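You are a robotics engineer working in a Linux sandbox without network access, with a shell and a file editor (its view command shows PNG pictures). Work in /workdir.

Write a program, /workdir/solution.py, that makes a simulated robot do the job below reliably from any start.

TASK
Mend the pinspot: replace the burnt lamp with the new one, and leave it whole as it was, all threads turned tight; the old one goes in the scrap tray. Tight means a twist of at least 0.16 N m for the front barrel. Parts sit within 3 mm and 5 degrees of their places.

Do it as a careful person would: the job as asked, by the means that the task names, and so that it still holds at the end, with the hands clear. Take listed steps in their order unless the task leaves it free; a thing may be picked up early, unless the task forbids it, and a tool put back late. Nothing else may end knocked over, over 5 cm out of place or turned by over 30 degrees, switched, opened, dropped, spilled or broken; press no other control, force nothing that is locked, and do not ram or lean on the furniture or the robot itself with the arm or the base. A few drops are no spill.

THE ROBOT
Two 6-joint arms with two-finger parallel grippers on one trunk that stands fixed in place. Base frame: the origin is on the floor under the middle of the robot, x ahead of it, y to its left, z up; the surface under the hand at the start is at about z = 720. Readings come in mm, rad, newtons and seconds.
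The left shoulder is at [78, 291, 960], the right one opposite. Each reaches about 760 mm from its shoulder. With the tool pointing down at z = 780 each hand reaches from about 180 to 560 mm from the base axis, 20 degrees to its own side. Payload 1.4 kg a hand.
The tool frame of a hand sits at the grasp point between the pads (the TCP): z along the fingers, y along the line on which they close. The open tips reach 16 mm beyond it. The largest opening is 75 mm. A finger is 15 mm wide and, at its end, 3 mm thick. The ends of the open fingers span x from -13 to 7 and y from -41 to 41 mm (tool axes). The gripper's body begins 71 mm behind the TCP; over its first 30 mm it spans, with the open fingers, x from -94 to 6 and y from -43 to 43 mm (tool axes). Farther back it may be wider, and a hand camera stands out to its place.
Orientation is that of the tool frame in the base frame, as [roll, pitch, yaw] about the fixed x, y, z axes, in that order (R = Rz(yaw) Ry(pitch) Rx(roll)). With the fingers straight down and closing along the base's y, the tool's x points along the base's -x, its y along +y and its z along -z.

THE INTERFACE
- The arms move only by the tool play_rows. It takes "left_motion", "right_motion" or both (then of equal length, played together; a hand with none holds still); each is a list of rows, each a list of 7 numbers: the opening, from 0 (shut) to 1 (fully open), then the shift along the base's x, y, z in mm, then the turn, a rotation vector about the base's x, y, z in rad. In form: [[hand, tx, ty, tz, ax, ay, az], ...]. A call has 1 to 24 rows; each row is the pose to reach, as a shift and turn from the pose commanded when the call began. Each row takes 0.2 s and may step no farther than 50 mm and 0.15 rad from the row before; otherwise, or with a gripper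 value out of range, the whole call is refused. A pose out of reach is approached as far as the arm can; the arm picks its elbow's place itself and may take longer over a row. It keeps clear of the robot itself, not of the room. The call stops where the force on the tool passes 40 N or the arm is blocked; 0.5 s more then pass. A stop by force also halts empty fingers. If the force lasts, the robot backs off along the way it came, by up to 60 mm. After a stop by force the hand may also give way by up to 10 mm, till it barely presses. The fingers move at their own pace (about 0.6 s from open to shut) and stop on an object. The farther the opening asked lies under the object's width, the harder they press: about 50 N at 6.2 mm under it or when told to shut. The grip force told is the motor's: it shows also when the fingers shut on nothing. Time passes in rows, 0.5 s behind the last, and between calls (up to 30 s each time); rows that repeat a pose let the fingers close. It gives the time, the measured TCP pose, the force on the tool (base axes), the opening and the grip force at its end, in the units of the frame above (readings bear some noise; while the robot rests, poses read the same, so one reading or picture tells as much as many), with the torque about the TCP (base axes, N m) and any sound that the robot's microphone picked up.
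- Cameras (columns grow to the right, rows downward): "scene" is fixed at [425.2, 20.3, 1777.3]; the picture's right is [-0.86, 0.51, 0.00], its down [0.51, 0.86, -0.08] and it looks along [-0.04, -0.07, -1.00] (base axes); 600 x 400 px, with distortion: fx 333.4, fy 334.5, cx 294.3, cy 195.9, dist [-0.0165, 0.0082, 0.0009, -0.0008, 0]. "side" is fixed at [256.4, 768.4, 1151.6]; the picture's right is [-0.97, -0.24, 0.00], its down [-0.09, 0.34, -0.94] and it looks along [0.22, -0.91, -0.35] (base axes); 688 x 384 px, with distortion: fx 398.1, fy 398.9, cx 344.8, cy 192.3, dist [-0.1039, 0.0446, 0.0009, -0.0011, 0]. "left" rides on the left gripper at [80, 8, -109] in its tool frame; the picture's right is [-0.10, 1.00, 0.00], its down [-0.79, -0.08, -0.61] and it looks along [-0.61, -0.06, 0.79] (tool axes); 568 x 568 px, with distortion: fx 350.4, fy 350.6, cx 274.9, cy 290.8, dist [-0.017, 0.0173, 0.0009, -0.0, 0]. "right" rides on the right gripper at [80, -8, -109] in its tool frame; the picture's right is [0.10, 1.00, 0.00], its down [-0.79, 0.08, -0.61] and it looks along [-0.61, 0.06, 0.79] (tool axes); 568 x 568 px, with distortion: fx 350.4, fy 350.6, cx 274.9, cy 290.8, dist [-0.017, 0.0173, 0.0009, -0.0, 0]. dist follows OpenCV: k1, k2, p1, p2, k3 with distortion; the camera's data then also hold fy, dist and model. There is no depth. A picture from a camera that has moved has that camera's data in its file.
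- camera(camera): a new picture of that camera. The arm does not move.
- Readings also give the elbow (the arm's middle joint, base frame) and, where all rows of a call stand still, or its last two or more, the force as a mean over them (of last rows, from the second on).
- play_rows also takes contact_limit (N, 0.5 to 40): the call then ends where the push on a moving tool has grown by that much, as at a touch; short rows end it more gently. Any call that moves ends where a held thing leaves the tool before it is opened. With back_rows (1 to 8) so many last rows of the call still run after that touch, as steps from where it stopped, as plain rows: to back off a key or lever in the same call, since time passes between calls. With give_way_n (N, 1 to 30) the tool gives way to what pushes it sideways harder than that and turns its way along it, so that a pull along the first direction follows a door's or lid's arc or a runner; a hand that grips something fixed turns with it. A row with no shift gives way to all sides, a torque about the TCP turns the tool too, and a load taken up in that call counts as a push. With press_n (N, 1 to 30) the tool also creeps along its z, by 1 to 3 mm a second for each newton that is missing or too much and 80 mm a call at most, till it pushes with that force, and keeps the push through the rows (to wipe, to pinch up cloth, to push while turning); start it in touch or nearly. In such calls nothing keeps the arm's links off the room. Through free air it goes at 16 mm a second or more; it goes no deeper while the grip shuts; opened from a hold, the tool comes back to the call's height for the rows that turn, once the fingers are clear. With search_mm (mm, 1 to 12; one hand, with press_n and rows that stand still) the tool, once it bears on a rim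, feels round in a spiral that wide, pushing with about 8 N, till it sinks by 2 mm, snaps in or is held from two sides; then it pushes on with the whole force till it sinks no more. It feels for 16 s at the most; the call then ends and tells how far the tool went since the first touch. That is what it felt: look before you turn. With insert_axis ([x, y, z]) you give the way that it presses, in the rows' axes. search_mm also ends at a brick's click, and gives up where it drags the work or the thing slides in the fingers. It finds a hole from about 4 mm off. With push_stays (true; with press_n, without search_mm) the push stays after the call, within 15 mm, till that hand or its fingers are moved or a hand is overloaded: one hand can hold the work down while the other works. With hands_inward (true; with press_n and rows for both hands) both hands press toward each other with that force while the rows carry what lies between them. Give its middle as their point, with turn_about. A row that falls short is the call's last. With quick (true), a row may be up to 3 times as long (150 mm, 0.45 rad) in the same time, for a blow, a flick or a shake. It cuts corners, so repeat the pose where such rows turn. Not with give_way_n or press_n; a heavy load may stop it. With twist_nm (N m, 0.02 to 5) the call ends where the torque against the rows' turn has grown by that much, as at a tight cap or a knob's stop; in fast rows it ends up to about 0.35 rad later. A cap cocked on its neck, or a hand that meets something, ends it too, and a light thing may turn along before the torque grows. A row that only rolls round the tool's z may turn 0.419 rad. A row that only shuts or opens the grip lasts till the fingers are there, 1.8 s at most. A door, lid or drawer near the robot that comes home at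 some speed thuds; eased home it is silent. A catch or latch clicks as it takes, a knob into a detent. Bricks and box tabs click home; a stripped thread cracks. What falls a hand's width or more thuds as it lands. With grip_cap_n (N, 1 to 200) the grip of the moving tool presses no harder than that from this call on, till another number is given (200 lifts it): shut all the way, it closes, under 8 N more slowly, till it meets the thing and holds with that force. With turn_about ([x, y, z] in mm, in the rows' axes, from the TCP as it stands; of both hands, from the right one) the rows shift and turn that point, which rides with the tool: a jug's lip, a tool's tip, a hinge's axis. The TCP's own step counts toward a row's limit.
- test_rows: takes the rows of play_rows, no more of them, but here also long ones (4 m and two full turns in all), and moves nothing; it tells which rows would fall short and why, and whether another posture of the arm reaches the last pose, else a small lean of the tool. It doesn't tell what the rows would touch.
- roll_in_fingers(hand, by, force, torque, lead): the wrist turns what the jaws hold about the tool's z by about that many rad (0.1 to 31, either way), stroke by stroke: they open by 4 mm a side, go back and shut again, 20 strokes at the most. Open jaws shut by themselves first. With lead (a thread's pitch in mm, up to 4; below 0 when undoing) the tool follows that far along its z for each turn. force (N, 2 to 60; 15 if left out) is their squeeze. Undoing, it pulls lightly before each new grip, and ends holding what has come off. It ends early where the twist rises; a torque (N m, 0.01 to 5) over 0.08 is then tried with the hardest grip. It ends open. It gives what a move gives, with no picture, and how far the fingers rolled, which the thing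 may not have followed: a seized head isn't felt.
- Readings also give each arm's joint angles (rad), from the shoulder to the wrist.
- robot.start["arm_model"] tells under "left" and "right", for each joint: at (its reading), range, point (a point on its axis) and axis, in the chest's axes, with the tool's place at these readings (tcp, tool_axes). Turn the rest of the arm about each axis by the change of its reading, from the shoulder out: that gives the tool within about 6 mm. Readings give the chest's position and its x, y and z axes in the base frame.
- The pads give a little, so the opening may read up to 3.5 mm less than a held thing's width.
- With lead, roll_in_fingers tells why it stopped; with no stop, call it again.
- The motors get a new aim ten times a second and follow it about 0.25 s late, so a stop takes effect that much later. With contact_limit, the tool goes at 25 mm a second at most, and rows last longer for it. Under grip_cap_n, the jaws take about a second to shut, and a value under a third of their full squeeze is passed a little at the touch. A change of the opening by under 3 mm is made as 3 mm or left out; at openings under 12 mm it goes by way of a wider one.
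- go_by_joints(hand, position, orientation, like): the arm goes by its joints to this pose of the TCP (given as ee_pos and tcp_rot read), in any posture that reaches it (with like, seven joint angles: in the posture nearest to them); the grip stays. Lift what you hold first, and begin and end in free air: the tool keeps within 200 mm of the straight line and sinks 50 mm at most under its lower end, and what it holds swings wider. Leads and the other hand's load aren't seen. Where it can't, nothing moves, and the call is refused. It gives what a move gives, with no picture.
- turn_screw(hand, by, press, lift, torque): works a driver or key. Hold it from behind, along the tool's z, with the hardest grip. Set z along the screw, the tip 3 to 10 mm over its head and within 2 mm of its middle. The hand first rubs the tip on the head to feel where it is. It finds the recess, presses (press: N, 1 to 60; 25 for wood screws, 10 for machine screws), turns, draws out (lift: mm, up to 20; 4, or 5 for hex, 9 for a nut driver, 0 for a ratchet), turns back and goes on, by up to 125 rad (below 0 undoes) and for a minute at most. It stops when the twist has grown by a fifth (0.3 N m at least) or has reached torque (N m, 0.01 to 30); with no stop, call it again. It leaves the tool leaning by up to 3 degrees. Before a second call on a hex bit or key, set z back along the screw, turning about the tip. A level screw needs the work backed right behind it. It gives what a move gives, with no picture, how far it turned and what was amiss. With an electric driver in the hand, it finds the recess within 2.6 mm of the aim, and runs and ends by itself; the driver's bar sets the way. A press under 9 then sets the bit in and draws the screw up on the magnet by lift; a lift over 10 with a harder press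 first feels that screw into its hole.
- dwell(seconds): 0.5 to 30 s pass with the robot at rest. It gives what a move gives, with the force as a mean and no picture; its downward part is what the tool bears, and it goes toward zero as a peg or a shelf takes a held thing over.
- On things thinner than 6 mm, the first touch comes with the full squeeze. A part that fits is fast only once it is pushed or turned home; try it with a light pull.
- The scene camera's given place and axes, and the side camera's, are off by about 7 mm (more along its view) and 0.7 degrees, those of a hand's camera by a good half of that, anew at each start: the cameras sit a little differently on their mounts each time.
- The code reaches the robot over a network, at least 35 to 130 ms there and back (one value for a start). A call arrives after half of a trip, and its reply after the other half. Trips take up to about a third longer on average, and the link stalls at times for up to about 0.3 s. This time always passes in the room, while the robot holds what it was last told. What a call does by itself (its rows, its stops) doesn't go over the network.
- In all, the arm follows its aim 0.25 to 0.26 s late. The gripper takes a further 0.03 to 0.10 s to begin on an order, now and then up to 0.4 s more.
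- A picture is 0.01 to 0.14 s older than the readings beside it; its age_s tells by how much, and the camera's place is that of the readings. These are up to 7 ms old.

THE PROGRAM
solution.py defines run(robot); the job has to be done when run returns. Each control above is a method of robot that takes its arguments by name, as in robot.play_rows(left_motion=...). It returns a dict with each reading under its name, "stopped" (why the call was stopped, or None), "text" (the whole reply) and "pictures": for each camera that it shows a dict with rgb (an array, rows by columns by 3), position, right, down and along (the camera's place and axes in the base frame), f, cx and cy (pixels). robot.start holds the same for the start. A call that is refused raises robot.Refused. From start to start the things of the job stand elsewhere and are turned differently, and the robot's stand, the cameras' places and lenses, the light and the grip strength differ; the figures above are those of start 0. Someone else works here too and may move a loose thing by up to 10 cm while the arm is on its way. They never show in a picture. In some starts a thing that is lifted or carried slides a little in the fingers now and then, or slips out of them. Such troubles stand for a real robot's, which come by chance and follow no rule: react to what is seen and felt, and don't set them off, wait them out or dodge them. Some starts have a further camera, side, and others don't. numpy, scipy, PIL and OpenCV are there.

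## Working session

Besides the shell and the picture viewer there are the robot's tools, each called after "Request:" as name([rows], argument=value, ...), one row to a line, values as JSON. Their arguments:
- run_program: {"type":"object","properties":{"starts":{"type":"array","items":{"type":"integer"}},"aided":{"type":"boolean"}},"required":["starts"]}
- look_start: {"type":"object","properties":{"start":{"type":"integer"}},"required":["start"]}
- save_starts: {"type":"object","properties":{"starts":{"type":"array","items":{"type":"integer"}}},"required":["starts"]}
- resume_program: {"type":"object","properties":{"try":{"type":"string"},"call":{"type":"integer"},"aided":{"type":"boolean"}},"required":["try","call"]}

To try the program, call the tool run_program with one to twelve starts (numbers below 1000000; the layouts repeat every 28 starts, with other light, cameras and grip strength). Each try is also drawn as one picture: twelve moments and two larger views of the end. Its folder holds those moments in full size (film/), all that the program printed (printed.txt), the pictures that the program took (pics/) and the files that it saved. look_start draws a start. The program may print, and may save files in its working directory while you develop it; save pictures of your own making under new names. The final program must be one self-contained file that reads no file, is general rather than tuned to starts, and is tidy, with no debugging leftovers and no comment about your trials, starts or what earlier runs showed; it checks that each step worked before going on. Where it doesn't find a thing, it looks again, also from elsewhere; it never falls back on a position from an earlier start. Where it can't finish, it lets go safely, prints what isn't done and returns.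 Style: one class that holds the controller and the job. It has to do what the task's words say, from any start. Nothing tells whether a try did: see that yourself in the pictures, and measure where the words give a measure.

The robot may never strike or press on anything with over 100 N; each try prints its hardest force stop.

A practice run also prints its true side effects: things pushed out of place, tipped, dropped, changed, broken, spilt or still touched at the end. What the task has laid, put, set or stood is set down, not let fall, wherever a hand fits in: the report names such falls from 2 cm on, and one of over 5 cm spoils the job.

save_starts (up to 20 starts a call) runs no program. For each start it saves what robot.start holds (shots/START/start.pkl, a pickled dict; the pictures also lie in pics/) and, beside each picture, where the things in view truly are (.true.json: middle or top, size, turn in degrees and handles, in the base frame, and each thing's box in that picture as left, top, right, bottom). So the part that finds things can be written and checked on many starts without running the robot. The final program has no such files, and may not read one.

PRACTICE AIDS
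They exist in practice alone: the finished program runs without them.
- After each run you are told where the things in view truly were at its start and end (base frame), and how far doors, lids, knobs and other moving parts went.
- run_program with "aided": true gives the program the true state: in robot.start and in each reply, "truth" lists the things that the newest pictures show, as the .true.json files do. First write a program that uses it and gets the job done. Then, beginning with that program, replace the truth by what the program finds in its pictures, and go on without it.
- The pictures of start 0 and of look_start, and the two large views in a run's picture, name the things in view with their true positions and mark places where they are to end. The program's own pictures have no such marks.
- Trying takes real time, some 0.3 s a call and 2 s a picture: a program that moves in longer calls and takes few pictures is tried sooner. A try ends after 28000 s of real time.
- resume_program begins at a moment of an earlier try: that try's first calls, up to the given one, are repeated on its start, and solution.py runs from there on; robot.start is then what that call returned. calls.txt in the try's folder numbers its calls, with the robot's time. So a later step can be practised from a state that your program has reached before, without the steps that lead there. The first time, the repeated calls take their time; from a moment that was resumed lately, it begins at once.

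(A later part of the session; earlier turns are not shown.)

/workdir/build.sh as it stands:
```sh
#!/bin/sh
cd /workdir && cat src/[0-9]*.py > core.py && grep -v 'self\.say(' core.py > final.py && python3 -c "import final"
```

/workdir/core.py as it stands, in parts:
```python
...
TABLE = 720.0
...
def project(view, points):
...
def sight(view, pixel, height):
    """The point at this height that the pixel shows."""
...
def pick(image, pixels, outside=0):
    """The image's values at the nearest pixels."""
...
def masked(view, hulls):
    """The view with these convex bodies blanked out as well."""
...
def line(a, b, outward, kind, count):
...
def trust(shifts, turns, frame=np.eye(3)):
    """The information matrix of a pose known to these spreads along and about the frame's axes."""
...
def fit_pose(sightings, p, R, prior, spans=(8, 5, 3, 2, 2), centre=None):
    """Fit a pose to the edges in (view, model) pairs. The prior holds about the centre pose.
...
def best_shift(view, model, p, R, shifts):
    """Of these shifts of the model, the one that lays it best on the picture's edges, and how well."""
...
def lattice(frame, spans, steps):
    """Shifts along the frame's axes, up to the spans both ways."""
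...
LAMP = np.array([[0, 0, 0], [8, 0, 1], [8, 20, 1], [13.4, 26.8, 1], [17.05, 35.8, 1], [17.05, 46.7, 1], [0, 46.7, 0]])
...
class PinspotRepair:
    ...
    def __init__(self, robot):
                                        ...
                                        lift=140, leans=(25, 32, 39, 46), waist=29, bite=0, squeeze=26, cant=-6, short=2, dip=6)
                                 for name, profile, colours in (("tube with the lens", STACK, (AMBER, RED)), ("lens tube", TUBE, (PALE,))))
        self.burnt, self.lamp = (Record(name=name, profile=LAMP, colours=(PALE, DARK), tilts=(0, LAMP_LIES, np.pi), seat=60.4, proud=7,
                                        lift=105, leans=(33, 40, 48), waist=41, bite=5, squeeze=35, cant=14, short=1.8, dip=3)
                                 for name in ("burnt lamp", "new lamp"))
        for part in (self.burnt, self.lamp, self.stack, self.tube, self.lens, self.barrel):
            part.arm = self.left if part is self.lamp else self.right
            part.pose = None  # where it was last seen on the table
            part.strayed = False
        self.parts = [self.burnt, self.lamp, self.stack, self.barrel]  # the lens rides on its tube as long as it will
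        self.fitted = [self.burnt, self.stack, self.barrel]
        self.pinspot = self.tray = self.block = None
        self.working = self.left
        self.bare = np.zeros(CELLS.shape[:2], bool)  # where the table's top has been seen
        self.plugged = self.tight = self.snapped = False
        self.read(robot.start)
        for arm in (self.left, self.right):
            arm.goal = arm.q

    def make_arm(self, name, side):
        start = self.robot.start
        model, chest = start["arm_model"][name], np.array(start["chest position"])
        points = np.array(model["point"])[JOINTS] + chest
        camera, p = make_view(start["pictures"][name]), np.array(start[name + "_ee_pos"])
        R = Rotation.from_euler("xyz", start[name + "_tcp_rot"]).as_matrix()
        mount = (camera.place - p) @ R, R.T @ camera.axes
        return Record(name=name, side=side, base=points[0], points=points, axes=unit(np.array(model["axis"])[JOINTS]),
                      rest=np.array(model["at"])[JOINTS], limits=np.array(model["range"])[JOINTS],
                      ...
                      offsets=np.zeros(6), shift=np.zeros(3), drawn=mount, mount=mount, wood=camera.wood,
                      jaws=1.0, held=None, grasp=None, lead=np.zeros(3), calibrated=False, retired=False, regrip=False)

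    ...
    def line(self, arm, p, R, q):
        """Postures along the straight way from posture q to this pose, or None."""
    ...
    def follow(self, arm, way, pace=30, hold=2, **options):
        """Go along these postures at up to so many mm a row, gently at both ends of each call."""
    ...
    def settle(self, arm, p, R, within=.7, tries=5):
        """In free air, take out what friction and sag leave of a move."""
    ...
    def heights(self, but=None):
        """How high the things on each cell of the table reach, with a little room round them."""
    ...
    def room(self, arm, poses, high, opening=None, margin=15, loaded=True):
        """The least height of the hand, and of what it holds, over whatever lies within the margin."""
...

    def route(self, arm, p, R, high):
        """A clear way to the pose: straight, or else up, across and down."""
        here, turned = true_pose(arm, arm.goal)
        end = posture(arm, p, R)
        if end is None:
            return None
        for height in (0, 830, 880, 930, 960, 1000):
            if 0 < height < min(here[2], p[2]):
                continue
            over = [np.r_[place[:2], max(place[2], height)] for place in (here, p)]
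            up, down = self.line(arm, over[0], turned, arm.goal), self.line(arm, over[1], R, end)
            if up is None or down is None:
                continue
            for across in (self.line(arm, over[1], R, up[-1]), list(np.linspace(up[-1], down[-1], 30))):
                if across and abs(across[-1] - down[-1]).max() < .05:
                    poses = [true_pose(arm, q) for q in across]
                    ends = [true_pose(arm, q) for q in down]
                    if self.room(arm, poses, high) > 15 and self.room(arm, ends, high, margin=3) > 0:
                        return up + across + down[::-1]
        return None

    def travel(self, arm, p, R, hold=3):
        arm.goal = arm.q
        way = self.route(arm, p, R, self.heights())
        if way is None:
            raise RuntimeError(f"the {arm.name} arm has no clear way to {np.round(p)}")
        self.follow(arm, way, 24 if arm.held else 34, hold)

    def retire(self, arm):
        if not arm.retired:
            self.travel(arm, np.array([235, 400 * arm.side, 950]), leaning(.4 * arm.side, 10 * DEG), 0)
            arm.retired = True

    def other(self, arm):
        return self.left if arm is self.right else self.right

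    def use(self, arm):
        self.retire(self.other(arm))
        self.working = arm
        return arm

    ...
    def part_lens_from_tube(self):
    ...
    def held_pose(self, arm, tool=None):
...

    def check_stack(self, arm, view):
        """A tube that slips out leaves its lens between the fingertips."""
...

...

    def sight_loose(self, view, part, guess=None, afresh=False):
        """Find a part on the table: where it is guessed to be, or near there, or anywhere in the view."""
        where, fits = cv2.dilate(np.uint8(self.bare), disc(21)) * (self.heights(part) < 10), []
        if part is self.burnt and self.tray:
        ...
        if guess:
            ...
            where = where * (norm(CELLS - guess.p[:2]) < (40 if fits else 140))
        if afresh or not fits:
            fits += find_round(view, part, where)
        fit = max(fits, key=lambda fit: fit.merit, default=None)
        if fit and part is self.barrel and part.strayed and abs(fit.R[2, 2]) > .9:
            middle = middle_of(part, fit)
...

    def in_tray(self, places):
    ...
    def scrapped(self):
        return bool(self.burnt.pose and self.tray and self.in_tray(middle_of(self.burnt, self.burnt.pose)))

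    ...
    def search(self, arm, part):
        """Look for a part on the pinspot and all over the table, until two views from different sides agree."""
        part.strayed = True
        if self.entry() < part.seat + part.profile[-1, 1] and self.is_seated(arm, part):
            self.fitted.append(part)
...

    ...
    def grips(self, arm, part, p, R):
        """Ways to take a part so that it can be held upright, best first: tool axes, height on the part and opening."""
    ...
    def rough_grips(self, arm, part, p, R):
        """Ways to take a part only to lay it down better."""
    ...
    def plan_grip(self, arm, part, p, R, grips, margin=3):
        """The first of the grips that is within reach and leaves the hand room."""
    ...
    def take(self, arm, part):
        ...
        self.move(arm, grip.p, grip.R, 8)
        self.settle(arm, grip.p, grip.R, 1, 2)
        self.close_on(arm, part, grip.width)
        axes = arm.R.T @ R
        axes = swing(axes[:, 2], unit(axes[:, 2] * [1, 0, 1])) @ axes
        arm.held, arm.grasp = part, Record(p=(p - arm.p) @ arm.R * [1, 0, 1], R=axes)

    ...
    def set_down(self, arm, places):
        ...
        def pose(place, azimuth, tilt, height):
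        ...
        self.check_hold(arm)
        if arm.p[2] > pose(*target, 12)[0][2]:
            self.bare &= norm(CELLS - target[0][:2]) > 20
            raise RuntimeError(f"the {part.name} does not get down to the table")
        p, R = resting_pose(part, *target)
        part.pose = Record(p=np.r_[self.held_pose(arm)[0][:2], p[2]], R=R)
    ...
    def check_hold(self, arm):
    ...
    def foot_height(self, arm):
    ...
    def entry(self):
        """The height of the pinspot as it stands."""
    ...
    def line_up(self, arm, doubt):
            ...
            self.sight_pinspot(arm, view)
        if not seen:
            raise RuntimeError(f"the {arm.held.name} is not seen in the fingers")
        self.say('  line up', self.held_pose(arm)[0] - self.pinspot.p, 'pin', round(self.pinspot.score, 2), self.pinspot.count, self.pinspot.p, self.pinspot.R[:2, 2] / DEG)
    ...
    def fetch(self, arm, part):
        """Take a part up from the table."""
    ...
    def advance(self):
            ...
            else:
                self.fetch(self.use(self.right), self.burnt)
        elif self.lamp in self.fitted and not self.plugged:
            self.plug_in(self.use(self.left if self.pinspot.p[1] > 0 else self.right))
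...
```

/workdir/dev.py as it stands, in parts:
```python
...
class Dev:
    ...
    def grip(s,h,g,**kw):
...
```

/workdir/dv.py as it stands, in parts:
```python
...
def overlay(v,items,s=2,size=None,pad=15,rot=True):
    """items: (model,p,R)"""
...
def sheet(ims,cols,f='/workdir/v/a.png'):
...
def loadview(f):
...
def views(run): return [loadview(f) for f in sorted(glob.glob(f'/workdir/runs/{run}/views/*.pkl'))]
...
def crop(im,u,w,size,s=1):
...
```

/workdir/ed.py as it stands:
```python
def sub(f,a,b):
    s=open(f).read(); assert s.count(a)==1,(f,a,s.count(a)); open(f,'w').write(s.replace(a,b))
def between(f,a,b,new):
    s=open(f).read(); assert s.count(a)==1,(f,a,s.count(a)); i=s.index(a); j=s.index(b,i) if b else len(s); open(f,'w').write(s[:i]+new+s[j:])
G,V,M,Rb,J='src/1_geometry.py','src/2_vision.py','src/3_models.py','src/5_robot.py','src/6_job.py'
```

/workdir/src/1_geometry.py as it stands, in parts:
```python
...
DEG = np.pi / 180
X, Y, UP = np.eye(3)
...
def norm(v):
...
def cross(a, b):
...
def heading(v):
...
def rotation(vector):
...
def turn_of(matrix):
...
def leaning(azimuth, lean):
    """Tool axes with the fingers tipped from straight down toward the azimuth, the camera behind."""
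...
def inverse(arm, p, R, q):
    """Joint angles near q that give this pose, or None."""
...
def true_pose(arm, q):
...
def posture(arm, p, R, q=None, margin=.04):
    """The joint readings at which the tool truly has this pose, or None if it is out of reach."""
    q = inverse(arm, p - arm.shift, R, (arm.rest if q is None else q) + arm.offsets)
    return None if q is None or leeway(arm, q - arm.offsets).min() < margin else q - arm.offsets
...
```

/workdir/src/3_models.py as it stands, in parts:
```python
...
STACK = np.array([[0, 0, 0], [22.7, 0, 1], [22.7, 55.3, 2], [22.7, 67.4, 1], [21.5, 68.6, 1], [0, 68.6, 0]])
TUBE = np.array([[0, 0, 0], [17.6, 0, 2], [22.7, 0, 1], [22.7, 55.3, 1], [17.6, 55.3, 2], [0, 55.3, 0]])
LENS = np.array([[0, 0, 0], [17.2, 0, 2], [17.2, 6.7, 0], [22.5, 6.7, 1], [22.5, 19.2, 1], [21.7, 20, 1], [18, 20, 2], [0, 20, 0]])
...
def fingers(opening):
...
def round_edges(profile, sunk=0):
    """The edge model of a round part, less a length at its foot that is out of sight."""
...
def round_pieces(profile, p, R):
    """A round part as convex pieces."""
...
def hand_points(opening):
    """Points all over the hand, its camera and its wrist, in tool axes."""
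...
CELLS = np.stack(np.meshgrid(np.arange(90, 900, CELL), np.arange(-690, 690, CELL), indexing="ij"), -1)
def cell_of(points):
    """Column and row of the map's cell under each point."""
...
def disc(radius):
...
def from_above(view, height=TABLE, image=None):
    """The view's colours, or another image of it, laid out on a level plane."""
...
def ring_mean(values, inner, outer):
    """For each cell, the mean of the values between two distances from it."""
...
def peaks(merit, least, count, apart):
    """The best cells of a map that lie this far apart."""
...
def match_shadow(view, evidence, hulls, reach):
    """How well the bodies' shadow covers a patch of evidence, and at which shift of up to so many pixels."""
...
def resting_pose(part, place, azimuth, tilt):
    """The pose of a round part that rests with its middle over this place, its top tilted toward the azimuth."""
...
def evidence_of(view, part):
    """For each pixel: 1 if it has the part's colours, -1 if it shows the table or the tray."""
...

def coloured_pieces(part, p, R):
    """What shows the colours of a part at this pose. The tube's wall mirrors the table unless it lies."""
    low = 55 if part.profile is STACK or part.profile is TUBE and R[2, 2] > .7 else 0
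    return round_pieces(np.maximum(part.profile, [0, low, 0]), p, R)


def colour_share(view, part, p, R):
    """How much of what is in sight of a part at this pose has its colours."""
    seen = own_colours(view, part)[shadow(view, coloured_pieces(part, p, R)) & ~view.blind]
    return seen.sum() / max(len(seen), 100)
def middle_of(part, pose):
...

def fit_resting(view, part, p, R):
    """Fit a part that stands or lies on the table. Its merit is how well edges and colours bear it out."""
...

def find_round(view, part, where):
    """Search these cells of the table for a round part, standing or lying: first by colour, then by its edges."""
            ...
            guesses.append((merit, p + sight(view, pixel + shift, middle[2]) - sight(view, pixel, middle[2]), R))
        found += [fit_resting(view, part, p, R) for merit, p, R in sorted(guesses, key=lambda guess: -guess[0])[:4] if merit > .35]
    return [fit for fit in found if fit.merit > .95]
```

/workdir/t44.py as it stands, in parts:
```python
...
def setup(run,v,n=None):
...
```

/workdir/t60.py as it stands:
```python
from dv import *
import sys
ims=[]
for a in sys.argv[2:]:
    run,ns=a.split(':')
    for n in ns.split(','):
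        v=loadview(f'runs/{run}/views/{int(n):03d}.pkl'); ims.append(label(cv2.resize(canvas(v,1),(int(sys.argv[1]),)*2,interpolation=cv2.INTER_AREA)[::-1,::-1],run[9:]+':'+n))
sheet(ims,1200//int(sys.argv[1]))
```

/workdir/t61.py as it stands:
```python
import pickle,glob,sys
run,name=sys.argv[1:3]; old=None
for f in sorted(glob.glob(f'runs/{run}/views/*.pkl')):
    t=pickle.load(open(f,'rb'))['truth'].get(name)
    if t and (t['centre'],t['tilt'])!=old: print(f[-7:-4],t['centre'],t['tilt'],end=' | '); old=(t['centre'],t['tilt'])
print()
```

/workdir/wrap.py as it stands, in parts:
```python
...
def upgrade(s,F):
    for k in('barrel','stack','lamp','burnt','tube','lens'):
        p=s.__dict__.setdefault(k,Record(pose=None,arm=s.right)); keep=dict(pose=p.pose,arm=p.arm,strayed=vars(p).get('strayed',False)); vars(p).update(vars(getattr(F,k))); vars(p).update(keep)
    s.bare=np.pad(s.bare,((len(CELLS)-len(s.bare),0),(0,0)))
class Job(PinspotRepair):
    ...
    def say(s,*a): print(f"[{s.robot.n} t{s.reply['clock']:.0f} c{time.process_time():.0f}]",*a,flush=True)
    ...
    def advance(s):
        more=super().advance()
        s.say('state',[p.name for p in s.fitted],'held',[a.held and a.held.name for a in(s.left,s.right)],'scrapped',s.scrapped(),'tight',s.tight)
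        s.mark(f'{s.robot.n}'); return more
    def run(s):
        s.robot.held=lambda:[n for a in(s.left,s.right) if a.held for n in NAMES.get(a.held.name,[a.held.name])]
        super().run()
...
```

View /workdir/v/a.png

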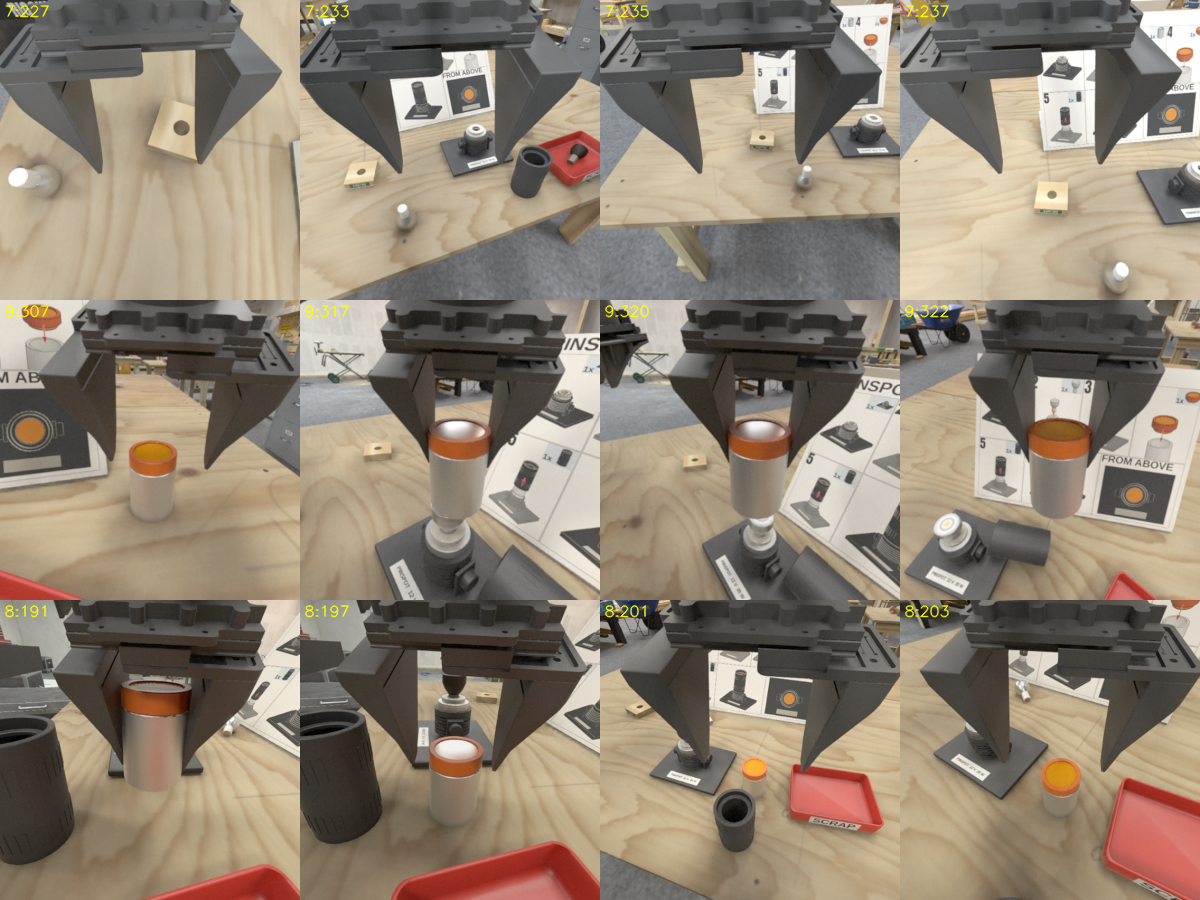

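```bash
cd /workdir; for k in 2 3 4 5 6 10; do echo "== $k"; grep -E "Setback|TRUTH|Traceback|Error|DROP|loose" runs/051_start$k/log.txt | sed 's/ scrapped.*//; s/np.float64//g; s/array//g; s/[()]//g; s/ t[0-9]* c[0-9]*//' | awk '/DROP|Setback|TRUTH/{f=1} f' | grep -v -E "None|lamp \[" | cut -c1-120 | head -7; done; echo == 1;  grep -E "Setback|loose" runs/051_start1/log.txt | sed 's/np.float64//g; s/array//g; s/[()]//g; s/ t[0-9]* c[0-9]*//' | grep -v None | cut -c1-120 | sed -n 4,30p; python3 t61.py 051_start1 'lens tube' | cut -c1-400;  python3 t61.py 051_start1 'new lamp' | cut -c1-300
```

```text
== 2
[179] PRACTICE DROP at [ 522.8 -138.7  886.7]
Setback: the tube with the lens slipped out of the fingers.
      185 TRUTH amber filter lens [526.0, -129.0, 784.0] -> [538.0, -133.0, 785.0] tilt 0
[188]   loose tube with the lens [ 535.8, -139.1,  755.7], [-0.,  0.,  1.], 0.5, 1.29
[190]   loose tube with the lens [ 533.8, -138.5,  758.3], [-0.,  0.,  1.], 0.5, 1.33
[294]   loose tube with the lens [ 533. , -137.4,  759.4], [-0.,  0.,  1.], 0.44, 1.15
      300 TRUTH lens tube [527.0, -124.0, 747.0] -> [529.0, -134.0, 748.0] tilt 0
== 3
[295] PRACTICE DROP at [ 471.9 -227.8  885.4]
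Setback: the tube with the lens slipped out of the fingers.
[304]   loose tube with the lens [ 528.5, -232.4,  743.1], [-0.9, -0.3,  0. ], 0.48, 1.18
[306]   loose tube with the lens [ 469.3, -231.1,  750.8], [-0., -0.,  1.], 0.9, 1.75
[308]   loose tube with the lens [ 469.8, -230.5,  751. ], [-0.,  0.,  1.], 0.86, 1.77
[310]   loose tube with the lens [ 469. , -228.8,  750.9], [-0.,  0.,  1.], 0.71, 1.46
[341]   loose front barrel [ 501.1, -184.4,  764.6], [-0.,  0.,  1.], 0.94, 1.77
== 4
[307] PRACTICE DROP at [403.6 -93.9 888.3]
Setback: the tube with the lens slipped out of the fingers.
[316]   loose tube with the lens [ 367.1, -115.8,  750.2], [ 0., -0.,  1.], 0.63, 1.55
[318]   loose tube with the lens [ 364.7, -112.7,  750.7], [ 0., -0.,  1.], 0.76, 1.72
[320]   loose tube with the lens [ 366.4, -112.3,  751.6], [0., 0., 1.], 0.58, 1.33
      324 TRUTH front barrel [438.0, -147.0, 766.0] -> [455.0, -148.0, 766.0] tilt 0
[367]   loose front barrel [ 454.6, -151.5,  763.7], [-0.,  0.,  1.], 0.81, 1.62
== 5
[165] PRACTICE DROP at [448.9  -3.5 940. ]
      166 TRUTH scrap tray [445.0, -190.0, 736.0] -> [442.0, -209.0, 736.0] tilt 0
Setback: the front barrel slipped out of the fingers.
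[174]   loose front barrel [ 633.9, -114.1,  745.8], [-0.2, -1. , -0. ], 0.86, 1.28
[176]   loose front barrel [ 635.7, -109.5,  747.4], [-0.2, -1. , -0. ], 0.75, 1.29
[194]   loose tube with the lens [373.9, -42.4, 753. ], [-0.,  0.,  1.], 0.81, 1.41
[278]   loose tube with the lens [374. , -42.3, 752.4], [-0.,  0.,  1.], 0.77, 1.36
== 6
[162] PRACTICE DROP at [ 405.2 -176.2  892.4]
Setback: the front barrel slipped out of the fingers.
[171]   loose front barrel [ 338.8, -217.8,  746.6], [ 0.9,  0.5, -0. ], 0.91, 1.68
[173]   loose front barrel [ 337.9, -218.5,  746.5], [ 0.9,  0.5, -0. ], 0.95, 1.73
[194]   loose tube with the lens [ 456.6, -205.9,  753.5], [0., 0., 1.], 0.76, 1.63
[303]   loose tube with the lens [ 457.1, -206.6,  752.8], [0., 0., 1.], 0.73, 1.6
[332]   loose front barrel [ 340.5, -223.9,  746.3], [0.9, 0.5, 0. ], 0.88, 1.64
== 10
[232] PRACTICE DROP at [455.9 133.5 855.8]
Setback: the new lamp slipped out of the fingers.
[318]   loose tube with the lens [ 316.8, -125.9,  752.4], [-0.,  0.,  1.], 0.76, 1.47
[347]   loose front barrel [ 425. , -134.2,  764.4], [-0.,  0.,  1.], 0.93, 1.77
== 1
Setback: the tube with the lens slipped out of the fingers.
[209]   loose lens tube [ 362.2, -132.1,  738.3], [-0.8, -0.6,  0. ], 0.68, 1.48
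[211]   loose lens tube [ 361.7, -132.1,  738.8], [-0.8, -0.6,  0. ], 0.64, 1.44
[215]   loose filter lens [ 301.1, -193.2,  726.4], [ 0.,  0., -1.], 0.67, 1.58
[217]   loose filter lens [ 300.3, -193.3,  727.1], [ 0.,  0., -1.], 0.72, 1.7
[252]   loose burnt lamp [ 381.6, -330. ,  737.4], [0.9, 0.4, 0.3], 0.87, 1.49
[255]   loose new lamp [438.9, 266.1, 732.6], [ 0.6, -0.7,  0.3], 0.67, 1.26
Setback: the fingers did not close on the new lamp.
[268]   loose new lamp [439.1, 269. , 733.1], [ 0.7, -0.7,  0.3], 0.65, 1.24
[270]   loose new lamp [437.6, 267.7, 732.4], [ 0.7, -0.7,  0.3], 0.68, 1.37
[272]   loose new lamp [439.5, 268. , 732.6], [ 0.7, -0.7,  0.3], 0.69, 1.28
Setback: the fingers did not close on the new lamp.
[284]   loose new lamp [439.5, 268.7, 732.1], [ 0.7, -0.7,  0.3], 0.63, 1.23
[301]   loose new lamp [477.1, 122.3, 732.8], [0.3, 0.9, 0.2], 0.5, 1.17
[303]   loose new lamp [475.6, 121.5, 732.9], [0.3, 0.9, 0.3], 0.71, 1.48
[350]   loose lens tube [ 360.8, -133.6,  740. ], [-0.8, -0.6,  0. ], 0.69, 1.51
[363]   loose lens tube [312.6, -88. , 739.3], [-0.7,  0.7, -0. ], 0.34, 1.15
[366]   loose lens tube [311.1, -90. , 739.5], [-0.6,  0.8,  0. ], 0.93, 1.86
[368]   loose lens tube [312.1, -91.9, 737.6], [-0.7,  0.8, -0. ], 0.59, 1.51
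[370]   loose lens tube [312.6, -92.5, 737.9], [-0.6,  0.8, -0. ], 0.62, 1.56
[372]   loose lens tube [311.9, -91.9, 738.1], [-0.6,  0.8,  0. ], 0.61, 1.54
[374]   loose lens tube [312.2, -92.2, 738. ], [-0.7,  0.8,  0. ], 0.59, 1.51
[376]   loose lens tube [312.7, -92.5, 737.9], [-0.7,  0.8,  0. ], 0.59, 1.51
Setback: the lens tube does not keep its place.
[382]   loose lens tube [311.5, -91.8, 738.1], [-0.7,  0.8,  0. ], 0.63, 1.56
[384]   loose lens tube [311.9, -91.4, 738.9], [-0.7,  0.8,  0. ], 0.66, 1.59
[386]   loose lens tube [312. , -91.7, 739.1], [-0.7,  0.8,  0. ], 0.66, 1.58
163 [456.0, -19.0, 817.0] 0 | 183 [453.0, -21.0, 880.0] 1 | 188 [357.0, -132.0, 743.0] 90 | 357 [324.0, -78.0, 787.0] 91 | 363 [309.0, -85.0, 743.0] 90 | 
003 [438.0, 264.0, 733.0] 75 | 295 [487.0, 150.0, 782.0] 78 | 301 [476.0, 121.0, 734.0] 75 | 312 [456.0, -19.0, 851.0] 2 | 316 [455.0, -20.0, 836.0] 3 | 331 [456.0, -21.0, 805.0] 2 | 338 [455.0, -20.0, 805.0] 0 | 350 [455.0, -20.0, 804.0] 0 | 
```

```bash
cd /workdir; cat > t62.py <<'E'
from t44 import *
run='051_start1'
for n,name in ((366,'tube'),(368,'tube'),(370,'tube'),(255,'lamp'),(272,'lamp'),(284,'lamp')):
    v=loadview(f'runs/{run}/views/{n}.pkl'); j,a=setup(run,v); part=getattr(j,name); a.opening=75
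    f=j.sight_loose(v,part,part.pose); p,R=f.p,f.R
    g=j.plan_grip(a,part,p,R,j.grips(a,part,p,R)); kind='good'
    if not g: r=j.rough_grips(a,part,p,R); g=j.plan_grip(a,part,p,R,r); kind='rough'
    if not g: g=j.plan_grip(a,part,p,R,r,0); kind='rough0'
    H=g.before+hand_points(75)@g.R.T
    print(n,kind,'at',a.p,a.R[:,2],'before',g.before,g.R[:,2],g.R[:,1],'grip',g.p,(g.p-p)@R,g.width,g.opening,'min x',H[H[:,0].argmin()],'turn',norm(turn_of(g.R@a.R.T)))
E
python3 t62.py; python3 t60.py 300 051_start1:255,272,284,368
```

```text
366 good at [291.5 -75.8 832.8] [ 0.3 -0.3 -0.9] before [285.2 -59.5 785.4] [ 0.4 -0.5 -0.7] [-0.8 -0.6  0. ] grip [311.2 -90.1 740.9] [-1.3 -0.  27.5] 45.4 63.4 min x [134.   49.  918.8] turn 0.2412356313766412
368 good at [284.9 -64.5 876.3] [ 0.4 -0.5 -0.8] before [285.8 -61.4 784.4] [ 0.4 -0.5 -0.7] [-0.8 -0.7  0. ] grip [312.1 -91.8 739.8] [-1.3  0.  27.5] 45.4 63.4 min x [133.7  46.  917.8] turn 0.032140568533949136
370 good at [286.4 -64.3 876.8] [ 0.4 -0.5 -0.7] before [286.6 -61.8 784.5] [ 0.4 -0.5 -0.7] [-0.8 -0.6  0. ] grip [312.6 -92.4 739.9] [-1.3  0.  27.5] 45.4 63.4 min x [135.4  46.8 917.8] turn 0.009748567541066122
255 rough at [429.9 279.2 798.5] [ 0.  0. -1.] before [428.9 277.3 797.9] [ 0.  0. -1.] [0.7 0.7 0. ] grip [428.9 277.3 737.9] [-8.9  0.  10.2] 16.0 34.0 min x [337.3 334.9 933.9] turn 0.009367182666476395
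272 rough at [426.9 280.  794.8] [-0.  0. -1.] before [429.5 279.  797.8] [ 0.  0. -1.] [0.7 0.7 0. ] grip [429.5 279.  737.8] [-8.9  0.  10.2] 16.0 34.0 min x [337.3 335.8 933.8] turn 0.020114190143333897
284 good at [430.5 275.7 799.7] [ 0. -0. -1.] before [461.7 244.8 799.7] [-0.2  0.2 -1. ] [0.7 0.7 0. ] grip [450.7 256.6 741.9] [-5.3  0.  41.8] 34.1 45.1 min x [388.9 279.1 920. ] turn 0.2853828510126456
```

View /workdir/v/a.png

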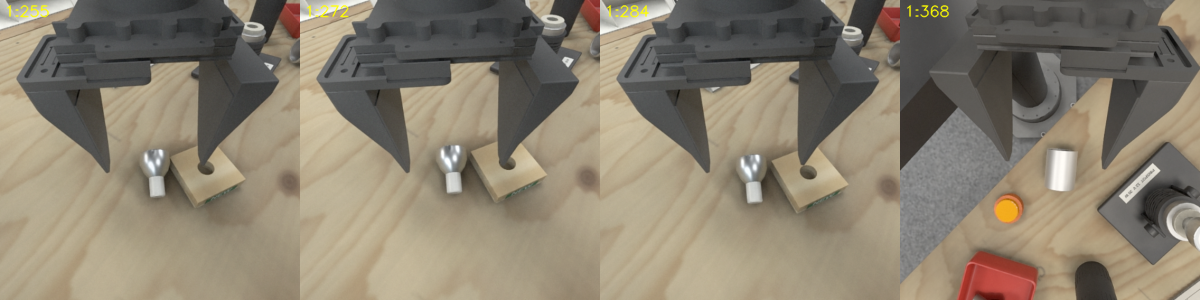

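```bash
cd /workdir; cat > e6.py <<'E'
from ed import *
sub(G,'''    q = inverse(arm, p - arm.shift, R, (arm.rest''','''    if any(norm(p - place) < 30 and norm(turn_of(R @ axes.T)) < .3 for place, axes in arm.shunned):
        return None
    q = inverse(arm, p - arm.shift, R, (arm.rest''')
sub(Rb,'calibrated=False, retired=False, regrip=False)','shunned=[], calibrated=False, retired=False, regrip=False)')
between(Rb,'    def route(self','    def retire','''    def route(self, arm, p, R, high):
        """A clear way to the pose: straight, or else up, across and down. Where it can, it keeps so high that it
        clears a part that has been moved, even if the load slides down in the fingers."""
        here, turned = true_pose(arm, arm.goal)
        end, lower = posture(arm, p, R), None
        if end is None:
            return None
        for height in (0, 830, 880, 920, 950, 975, 1000):
            if 0 < height < min(here[2], p[2]):
                continue
            over = [np.r_[place[:2], max(place[2], height)] for place in (here, p)]
            up, down = self.line(arm, over[0], turned, arm.goal), self.line(arm, over[1], R, end)
            if up is None or down is None:
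                continue
            for across in (self.line(arm, over[1], R, up[-1]), list(np.linspace(up[-1], down[-1], 30))):
                if across and abs(across[-1] - down[-1]).max() < .05:
                    poses = [true_pose(arm, q) for q in across]
                    ends = [true_pose(arm, q) for q in down]
                    if self.room(arm, poses, high) > 15 and self.room(arm, ends, high, margin=3) > 0:
                        if norm(p - here) < 60 or self.room(arm, poses, np.maximum(high, 85)) > (35 if arm.held else 15):
                            return up + across + down[::-1]
                        lower = lower or up + across + down[::-1]
        return lower

    def check_arrival(self, arm, p, R, within):
        """A pose that the hand does not get to is not tried again."""
        if norm(arm.p - p) > within:
            arm.shunned.append((p, R))
            raise RuntimeError(f"the {arm.name} hand does not get to {np.round(p)}")

    def travel(self, arm, p, R, hold=3):
        arm.goal = arm.q
        way = self.route(arm, p, R, self.heights())
        if way is None:
            raise RuntimeError(f"the {arm.name} arm has no clear way to {np.round(p)}")
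        self.follow(arm, way, 24 if arm.held else 34, hold)
        if hold:
            self.say('  missed by', round(norm(arm.p - p))) if norm(arm.p - p) > 15 else 0
            self.check_arrival(arm, p, R, 35)

''')
sub(J,'''        self.settle(arm, grip.p, grip.R, 1, 2)
''','''        self.settle(arm, grip.p, grip.R, 1, 2)
        self.say('  at grip', arm.p - grip.p)
        if part not in self.fitted:
            self.check_arrival(arm, grip.p, grip.R, 10)
''')
sub(J,'''        if arm.p[2] > pose(*target, 12)[0][2]:
            self.bare &= norm(CELLS - target[0][:2]) > 20
            raise RuntimeError(f"the {part.name} does not get down to the table")
''','''        self.say('  at spot', arm.p - pose(*target, 0)[0])
        self.check_arrival(arm, *pose(*target, 0), 16)
''')
between(J,'    def check_stack(','    def sight_loose','''    def fit_held(self, part, foot, axes, views, sunk=0):
        """Fit a part in the fingers: it may have slid between the pads and swung about them."""
        (p, R), model, fits = views[0].tool, round_edges(part.profile, sunk), []
        for swung in (None, 0, 8, -8, 16, -16, 26, -26):
            turn = rotation(R[:, 1] * (swung or 0) * DEG)
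            start, along = p + turn @ (foot - p), turn @ axes[:, 2]
            if swung is not None:
                slides = lattice(np.c_[along, R[:, 1], cross(along, R[:, 1])], (32, 0, 12), (1, 1, 1))
                start = start + best_shift(views[0], model, start, turn @ axes, slides)[0]
            fits.append(fit_pose([(view, model) for view in views if view], start, turn @ axes, trust([8, .7, 8], [.8, 8, .8], R)))
        return max(fits, key=lambda fit: fit.score + .05 * (fit is fits[0]))

    def sight_grasp(self, arm, view, side=None, sunk=0):
        """See how the part truly sits in the fingers. Returns whether it is seen."""
        self.check_hold(arm)
        (p, R), (foot, axes) = view.tool, self.held_pose(arm, view.tool)
        fit, tips = self.fit_held(arm.held, foot, axes, (view, side), sunk), p + R[:, 2] * 3 - axes[:, 2] * 12
        if arm.held is self.stack and colour_share(view, self.lens, tips, axes) > .3:  # the lens has come down to the fingertips
            lens = self.fit_held(self.lens, tips, axes, [view])
            below = masked(view, round_pieces(LENS, lens.p, lens.R))
            fit = fit_pose([(below, round_edges(STACK))], lens.p - lens.R[:, 2] * 48.6, lens.R, trust(1.5, 2), (4, 3, 2))
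            self.say('  lens', round(lens.score, 2), 'tube', round(fit.score, 2), fit.count)
            if fit.score < .4:
                self.part_lens_from_tube()
                arm.held, arm.grasp = self.lens, Record(p=(lens.p - p) @ R, R=R.T @ lens.R)
                raise RuntimeError("the lens tube slipped out from under the lens")
        if fit.score > .35:
            arm.regrip |= abs((fit.p - foot) @ axes[:, 2]) > 16
            arm.grasp = Record(p=(fit.p - p) @ R, R=R.T @ fit.R)
        self.say('  grasp', round(fit.score, 2), arm.grasp.p, arm.grasp.R[:, 2] / DEG, 'SLID' * bool(norm(fit.p - foot) > 9))
        return fit.score > .35

''')
sub(J,'''        if not seen:
            raise RuntimeError(f"the {arm.held.name} is not seen in the fingers")''','''        if not seen or arm.regrip and self.foot_height(arm) > self.entry() - 4:
            raise RuntimeError(f"the {arm.held.name} no longer sits well in the fingers")''')
between(J,'        where, fits = cv2.dilate(','        if afresh or not fits','''        high, fits = self.heights(part), []
        where = (cv2.dilate(np.uint8(self.bare), disc(21)) | bool(self.tray and self.in_tray(CELLS).any()) * 0) * (high < 10)
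'''.replace("(cv2.dilate(np.uint8(self.bare), disc(21)) | bool(self.tray and self.in_tray(CELLS).any()) * 0) * (high < 10)","cv2.dilate(np.uint8(self.bare), disc(21)) * (high < (15 if part.strays > 1 else 10))")+'''        if self.tray and part is not self.lamp:
            where |= self.in_tray(CELLS) & (high < 10)
        if guess:
            shift = best_shift(view, round_edges(part.profile), guess.p, guess.R, lattice(np.eye(3), (6, 6, 0), (1, 1, 1)))[0]
            fits = [fit_resting(view, part, p, guess.R, high) for p in (guess.p + shift, guess.p)]
            fits = [fit for fit in fits if fit.merit > 1.05 and fit.count > 40]
            where = where * (norm(CELLS - guess.p[:2]) < (40 if fits else 140))
''')
sub(J,'fits += find_round(view, part, where)','fits += find_round(view, part, where, high)')
sub(J,'part is self.barrel and part.strayed and','part is self.barrel and part.strays and')
sub(J,'        part.strayed = True\n','        part.strays += 1\n')
sub(Rb,'            part.strayed = False\n','            part.strays = 0  # how often it has been searched for\n')
between(M,'def fit_resting(','def find_round','''def fit_resting(view, part, p, R, high):
    """Fit a part that stands or lies on the table, perhaps propped up by something low. Its merit is how well
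    edges and colours bear it out."""
    prop = min(pick(high, cell_of(p + np.linspace(.1, .9, 5)[:, None] * part.profile[-1, 1] * R[:, 2])).max(), 13)
    prior = trust([6, 6, 2.5 + prop / 2], [.3, .3 + prop * (abs(R[2, 2]) < .9), 12], rotation(UP * heading(R[:, 2])))
    fit = fit_pose([(view, round_edges(part.profile))], p, R, prior, (9, 6) * int(prop > 5) + (6, 4, 3, 2, 2))
    colour = match_shadow(view, evidence_of(view, part), coloured_pieces(part, fit.p, fit.R), 0)[0]
    fit.merit = (fit.score + colour) * (fit.score > .3 and colour > .3 and -10 < fit.p[2] - p[2] < 10 + prop)
    return fit


''')
sub(M,'def find_round(view, part, where):','def find_round(view, part, where, high):')
sub(M,'found += [fit_resting(view, part, p, R) for','found += [fit_resting(view, part, p, R, high) for')
between(M,'def coloured_pieces(','def colour_share','''def coloured_pieces(part, p, R):
    """What shows the colours of a part at this pose. Bare metal that faces sideways mirrors the table instead."""
    low = 55 if part.profile is STACK or part.profile is TUBE and R[2, 2] > .7 else 0
    top = 20 if part.name == "new lamp" and R[2, 2] < -.7 else np.inf
    rings = np.clip(part.profile, [0, low, 0], [8 if top == 20 else np.inf, top, 2])
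    return round_pieces(rings, p, R)


''')
# the burnt lamp has to be laid, not dropped, into the tray
sub(J,'return bool(self.burnt.pose and self.tray and','return bool(self.laid and self.burnt.pose and self.tray and')
sub(Rb,'self.plugged = self.tight = self.snapped = False','self.laid = self.plugged = self.tight = self.snapped = False')
sub(J,'''                self.fetch(self.use(self.right), self.burnt)
''','''                self.laid = True  # should it have fallen into the tray, one try at laying it down will do
                self.fetch(self.use(self.right), self.burnt)
''')
sub(J,'''        self.say('  scrapped\'''','''        self.laid = True
        self.say('  scrapped\'''')
W='wrap.py'
sub(W,"strayed=vars(p).get('strayed',False)","strays=vars(p).get('strays',int(vars(p).get('strayed',0)))")
sub(W,"    s.bare=np.pad(","    s.__dict__.setdefault('laid',bool(s.burnt.pose))\n    for a in (s.left,s.right): vars(a).setdefault('shunned',[])\n    s.bare=np.pad(")
sub(W,"        s.robot.held=lambda","        s.robot.held=lambda")
E
python3 e6.py && ./build.sh; cat > t63.py <<'E'
from t44 import *
for run,ns in (('051_start9',(317,320,322,324,326,328)),('047_start32',(182,)),('049_start32',(182,185,187,189,191)),('036_start27',(185,188,191,194))):
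    for n in ns:
        v=loadview(f'runs/{run}/views/{n}.pkl'); j,a=setup(run,v); a.held=j.stack; a.opening=44; j.say=lambda *x:print(run,n,*x) if 'lens' in x[0] else 0
        a.grasp=Record(p=np.array([10.4,.1,24.6]),R=rotation(-Y*25*DEG).T@np.diag([-1.,1,-1])); a.grasp.R=leaning(0,25*DEG).T
        try: j.sight_grasp(a,v)
        except RuntimeError as e: pass
run='051_start7'
for v in views(run):
    if 226<int(v.name)<265:
        j,a=setup(run,v); c=where(v,'new lamp'); j.lamp.pose=None
        if not pick(~v.blind,project(v,c),False): continue
        f=j.sight_loose(v,j.lamp); print(v.name,round(norm(c-v.place)),c,f and (middle_of(j.lamp,f),f.R[2,2].round(1),round(f.score,2),f.merit.round(2)))
E
python3 t63.py
```

```text
051_start9 317   lens 0.51 tube 0.64 39
051_start9 320   lens 0.47 tube 0.8 47
051_start9 322   lens 0.45 tube 0.27 17
051_start9 324   lens 0.48 tube 0.89 55
051_start9 326   lens 0.49 tube 0.08 5
051_start9 328   lens 0.52 tube 0.82 50
047_start32 182   lens 0.66 tube 0.0 0Traceback (most recent call last):
  File "/workdir/t63.py", line 4, in <module>
    v=loadview(f'runs/{run}/views/{n}.pkl'); j,a=setup(run,v); a.held=j.stack; a.opening=44; j.say=lambda *x:print(run,n,*x) if 'lens' in x[0] else 0
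                                                 ~~~~~^^^^^^^
  File "/workdir/t44.py", line 5, in setup
    j=fix(job(fs[-1])); a=getattr(j,v.d['arm']); j.say=lambda *a:None
              ~~^^^^
IndexError: list index out of range
```

```bash
cd /workdir; cat > e6.py <<'E'
from ed import *
between(J,'''            lens = self.fit_held(self.lens, tips''','''                self.part_lens_from_tube()
                arm.held''','''            fit = self.fit_held(self.stack, tips - axes[:, 2] * 48.6, axes, [view])
            below = masked(view, coloured_pieces(self.stack, fit.p, fit.R))
            tube = fit_pose([(below, round_edges(STACK))], fit.p, fit.R, trust(.5, .5), [2])
            self.say('  lens', round(colour_share(view, self.stack, fit.p, fit.R), 2), 'tube', round(tube.score, 2), tube.count)
            if tube.score < .4 or colour_share(view, self.stack, fit.p, fit.R) < .3:
                lens = self.fit_held(self.lens, tips, axes, [view])
''')
E
python3 e6.py && ./build.sh; sed -i "s/('049_start32',(182,185,187,189,191)),//" t63.py; python3 t63.py
```

```text
051_start9 317   lens 0.55 tube 0.52 32
051_start9 320   lens 0.56 tube 0.48 29
051_start9 322   lens 0.97 tube 0.86 51
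051_start9 324   lens 0.92 tube 0.9 55
051_start9 326   lens 0.95 tube 0.77 47
051_start9 328   lens 0.95 tube 0.75 46
047_start32 182   lens 0.98 tube 0.0 0
036_start27 185   lens 0.65 tube 0.58 39
036_start27 188   lens 0.61 tube 0.34 20
036_start27 191   lens 0.64 tube 0.34 21
036_start27 194   lens 0.61 tube 0.33 20
227 212 [396.5 209.8 744. ] (array([392.5, 209.9, 740.8]), np.float64(-1.0), 0.61, np.float64(1.28))
233 351 [397.2 207.5 744. ] None
235 398 [397.2 207.5 744. ] (array([584.9, -29.5, 735.3]), np.float64(0.2), 0.54, np.float64(1.01))
237 317 [397.2 207.5 744. ] (array([535.5, 100.9, 740.8]), np.float64(0.6), 0.45, np.float64(0.97))
245 441 [397.2 207.5 744. ] None
249 363 [397.2 207.5 744. ] None
251 517 [396.4 207.9 744. ] (array([596.3,  60.6, 730.7]), np.float64(0.4), 0.58, np.float64(1.11))
253 242 [396.4 207.9 744. ] None
255 239 [396.4 207.9 744. ] None
257 239 [396.4 207.9 744. ] (array([699.7, 290.7, 732.5]), np.float64(0.4), 0.61, np.float64(1.21))
```

```bash
cd /workdir; sed -i 's/if tube.score < .4 or/if tube.score < .3 or/' src/6_job.py; ./build.sh; cat > t64.py <<'E'
from t44 import *
run='051_start7'; ims=[]
for n in (227,233,235,237,249,253,255,257):
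    v=loadview(f'runs/{run}/views/{n}.pkl'); j,a=setup(run,v); c=where(v,'new lamp'); part=j.lamp; high=j.heights(part)
    p,R=resting_pose(part,np.r_[c[:2],720],0,np.pi); ev=evidence_of(v,part)
    m,sh=match_shadow(v,ev,coloured_pieces(part,p,R),12); px=project(v,p); p=p+sight(v,px+sh,p[2])-sight(v,px,p[2])
    f=fit_resting(v,part,p,R,high); col=match_shadow(v,ev,coloured_pieces(part,f.p,f.R),0)[0]
    laid=from_above(v,TABLE+23,ev); mp=ring_mean(laid,0,17)-ring_mean(laid,.7*46.7,.7*46.7+12); near=norm(CELLS-c[:2])<30
    print(n,'match',round(m,2),'edges',round(f.score,2),f.count,'col',round(col,2),'peak',mp[near].max().round(2),[ (CELLS[i].tolist(),mp[i].round(2).item()) for i in peaks(cv2.dilate(np.uint8(j.bare),disc(21))*(high<10)*mp,.35,3,46)])
    w=350*45/norm(c-v.place); ims+=[overlay(v,[(round_edges(LAMP),f.p,f.R)],s=4,size=150,pad=10),crop(PAL[v.colours*~v.blind],project(v,c),w,150)]
sheet(ims,8)
E
python3 t64.py
```

```text
227 match 0.68 edges 0.6 64 col 0.67 peak 0.69 [([435.0, 252.0], 0.7300000190734863), ([387.0, 210.0], 0.6899999976158142), ([663.0, 270.0], 0.6499999761581421)]
233 match 0.76 edges 0.45 48 col 0.77 peak 1.03 [([372.0, -6.0], 1.4800000190734863), ([585.0, 0.0], 1.409999966621399), ([708.0, -549.0], 1.2599999904632568)]
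235 match 0.56 edges 0.3 31 col 0.53 peak 0.97 [([585.0, -27.0], 1.4900000095367432), ([282.0, 393.0], 1.3799999952316284), ([450.0, 102.0], 1.2300000190734863)]
237 match 0.78 edges 0.5 50 col 0.77 peak 0.78 [([663.0, 282.0], 1.2100000381469727), ([468.0, 102.0], 1.1399999856948853), ([546.0, 102.0], 1.1299999952316284)]
249 match 0.43 edges 0.14 15 col 0.37 peak 0.77 [([411.0, 18.0], 1.350000023841858), ([774.0, 351.0], 1.100000023841858), ([675.0, -96.0], 1.0199999809265137)]
253 match 0.33 edges 0.41 44 col 0.2 peak 0.61 [([459.0, 81.0], 1.2599999904632568), ([300.0, 150.0], 1.0199999809265137), ([654.0, 186.0], 1.0)]
255 match 0.33 edges 0.29 31 col 0.22 peak 0.6 [([459.0, 84.0], 1.350000023841858), ([294.0, 168.0], 1.159999966621399), ([300.0, 504.0], 1.0800000429153442)]
257 match 0.34 edges 0.5 54 col 0.17 peak 0.61 [([660.0, 264.0], 1.0800000429153442), ([309.0, 123.0], 0.9300000071525574), ([309.0, 240.0], 0.8100000023841858)]
```

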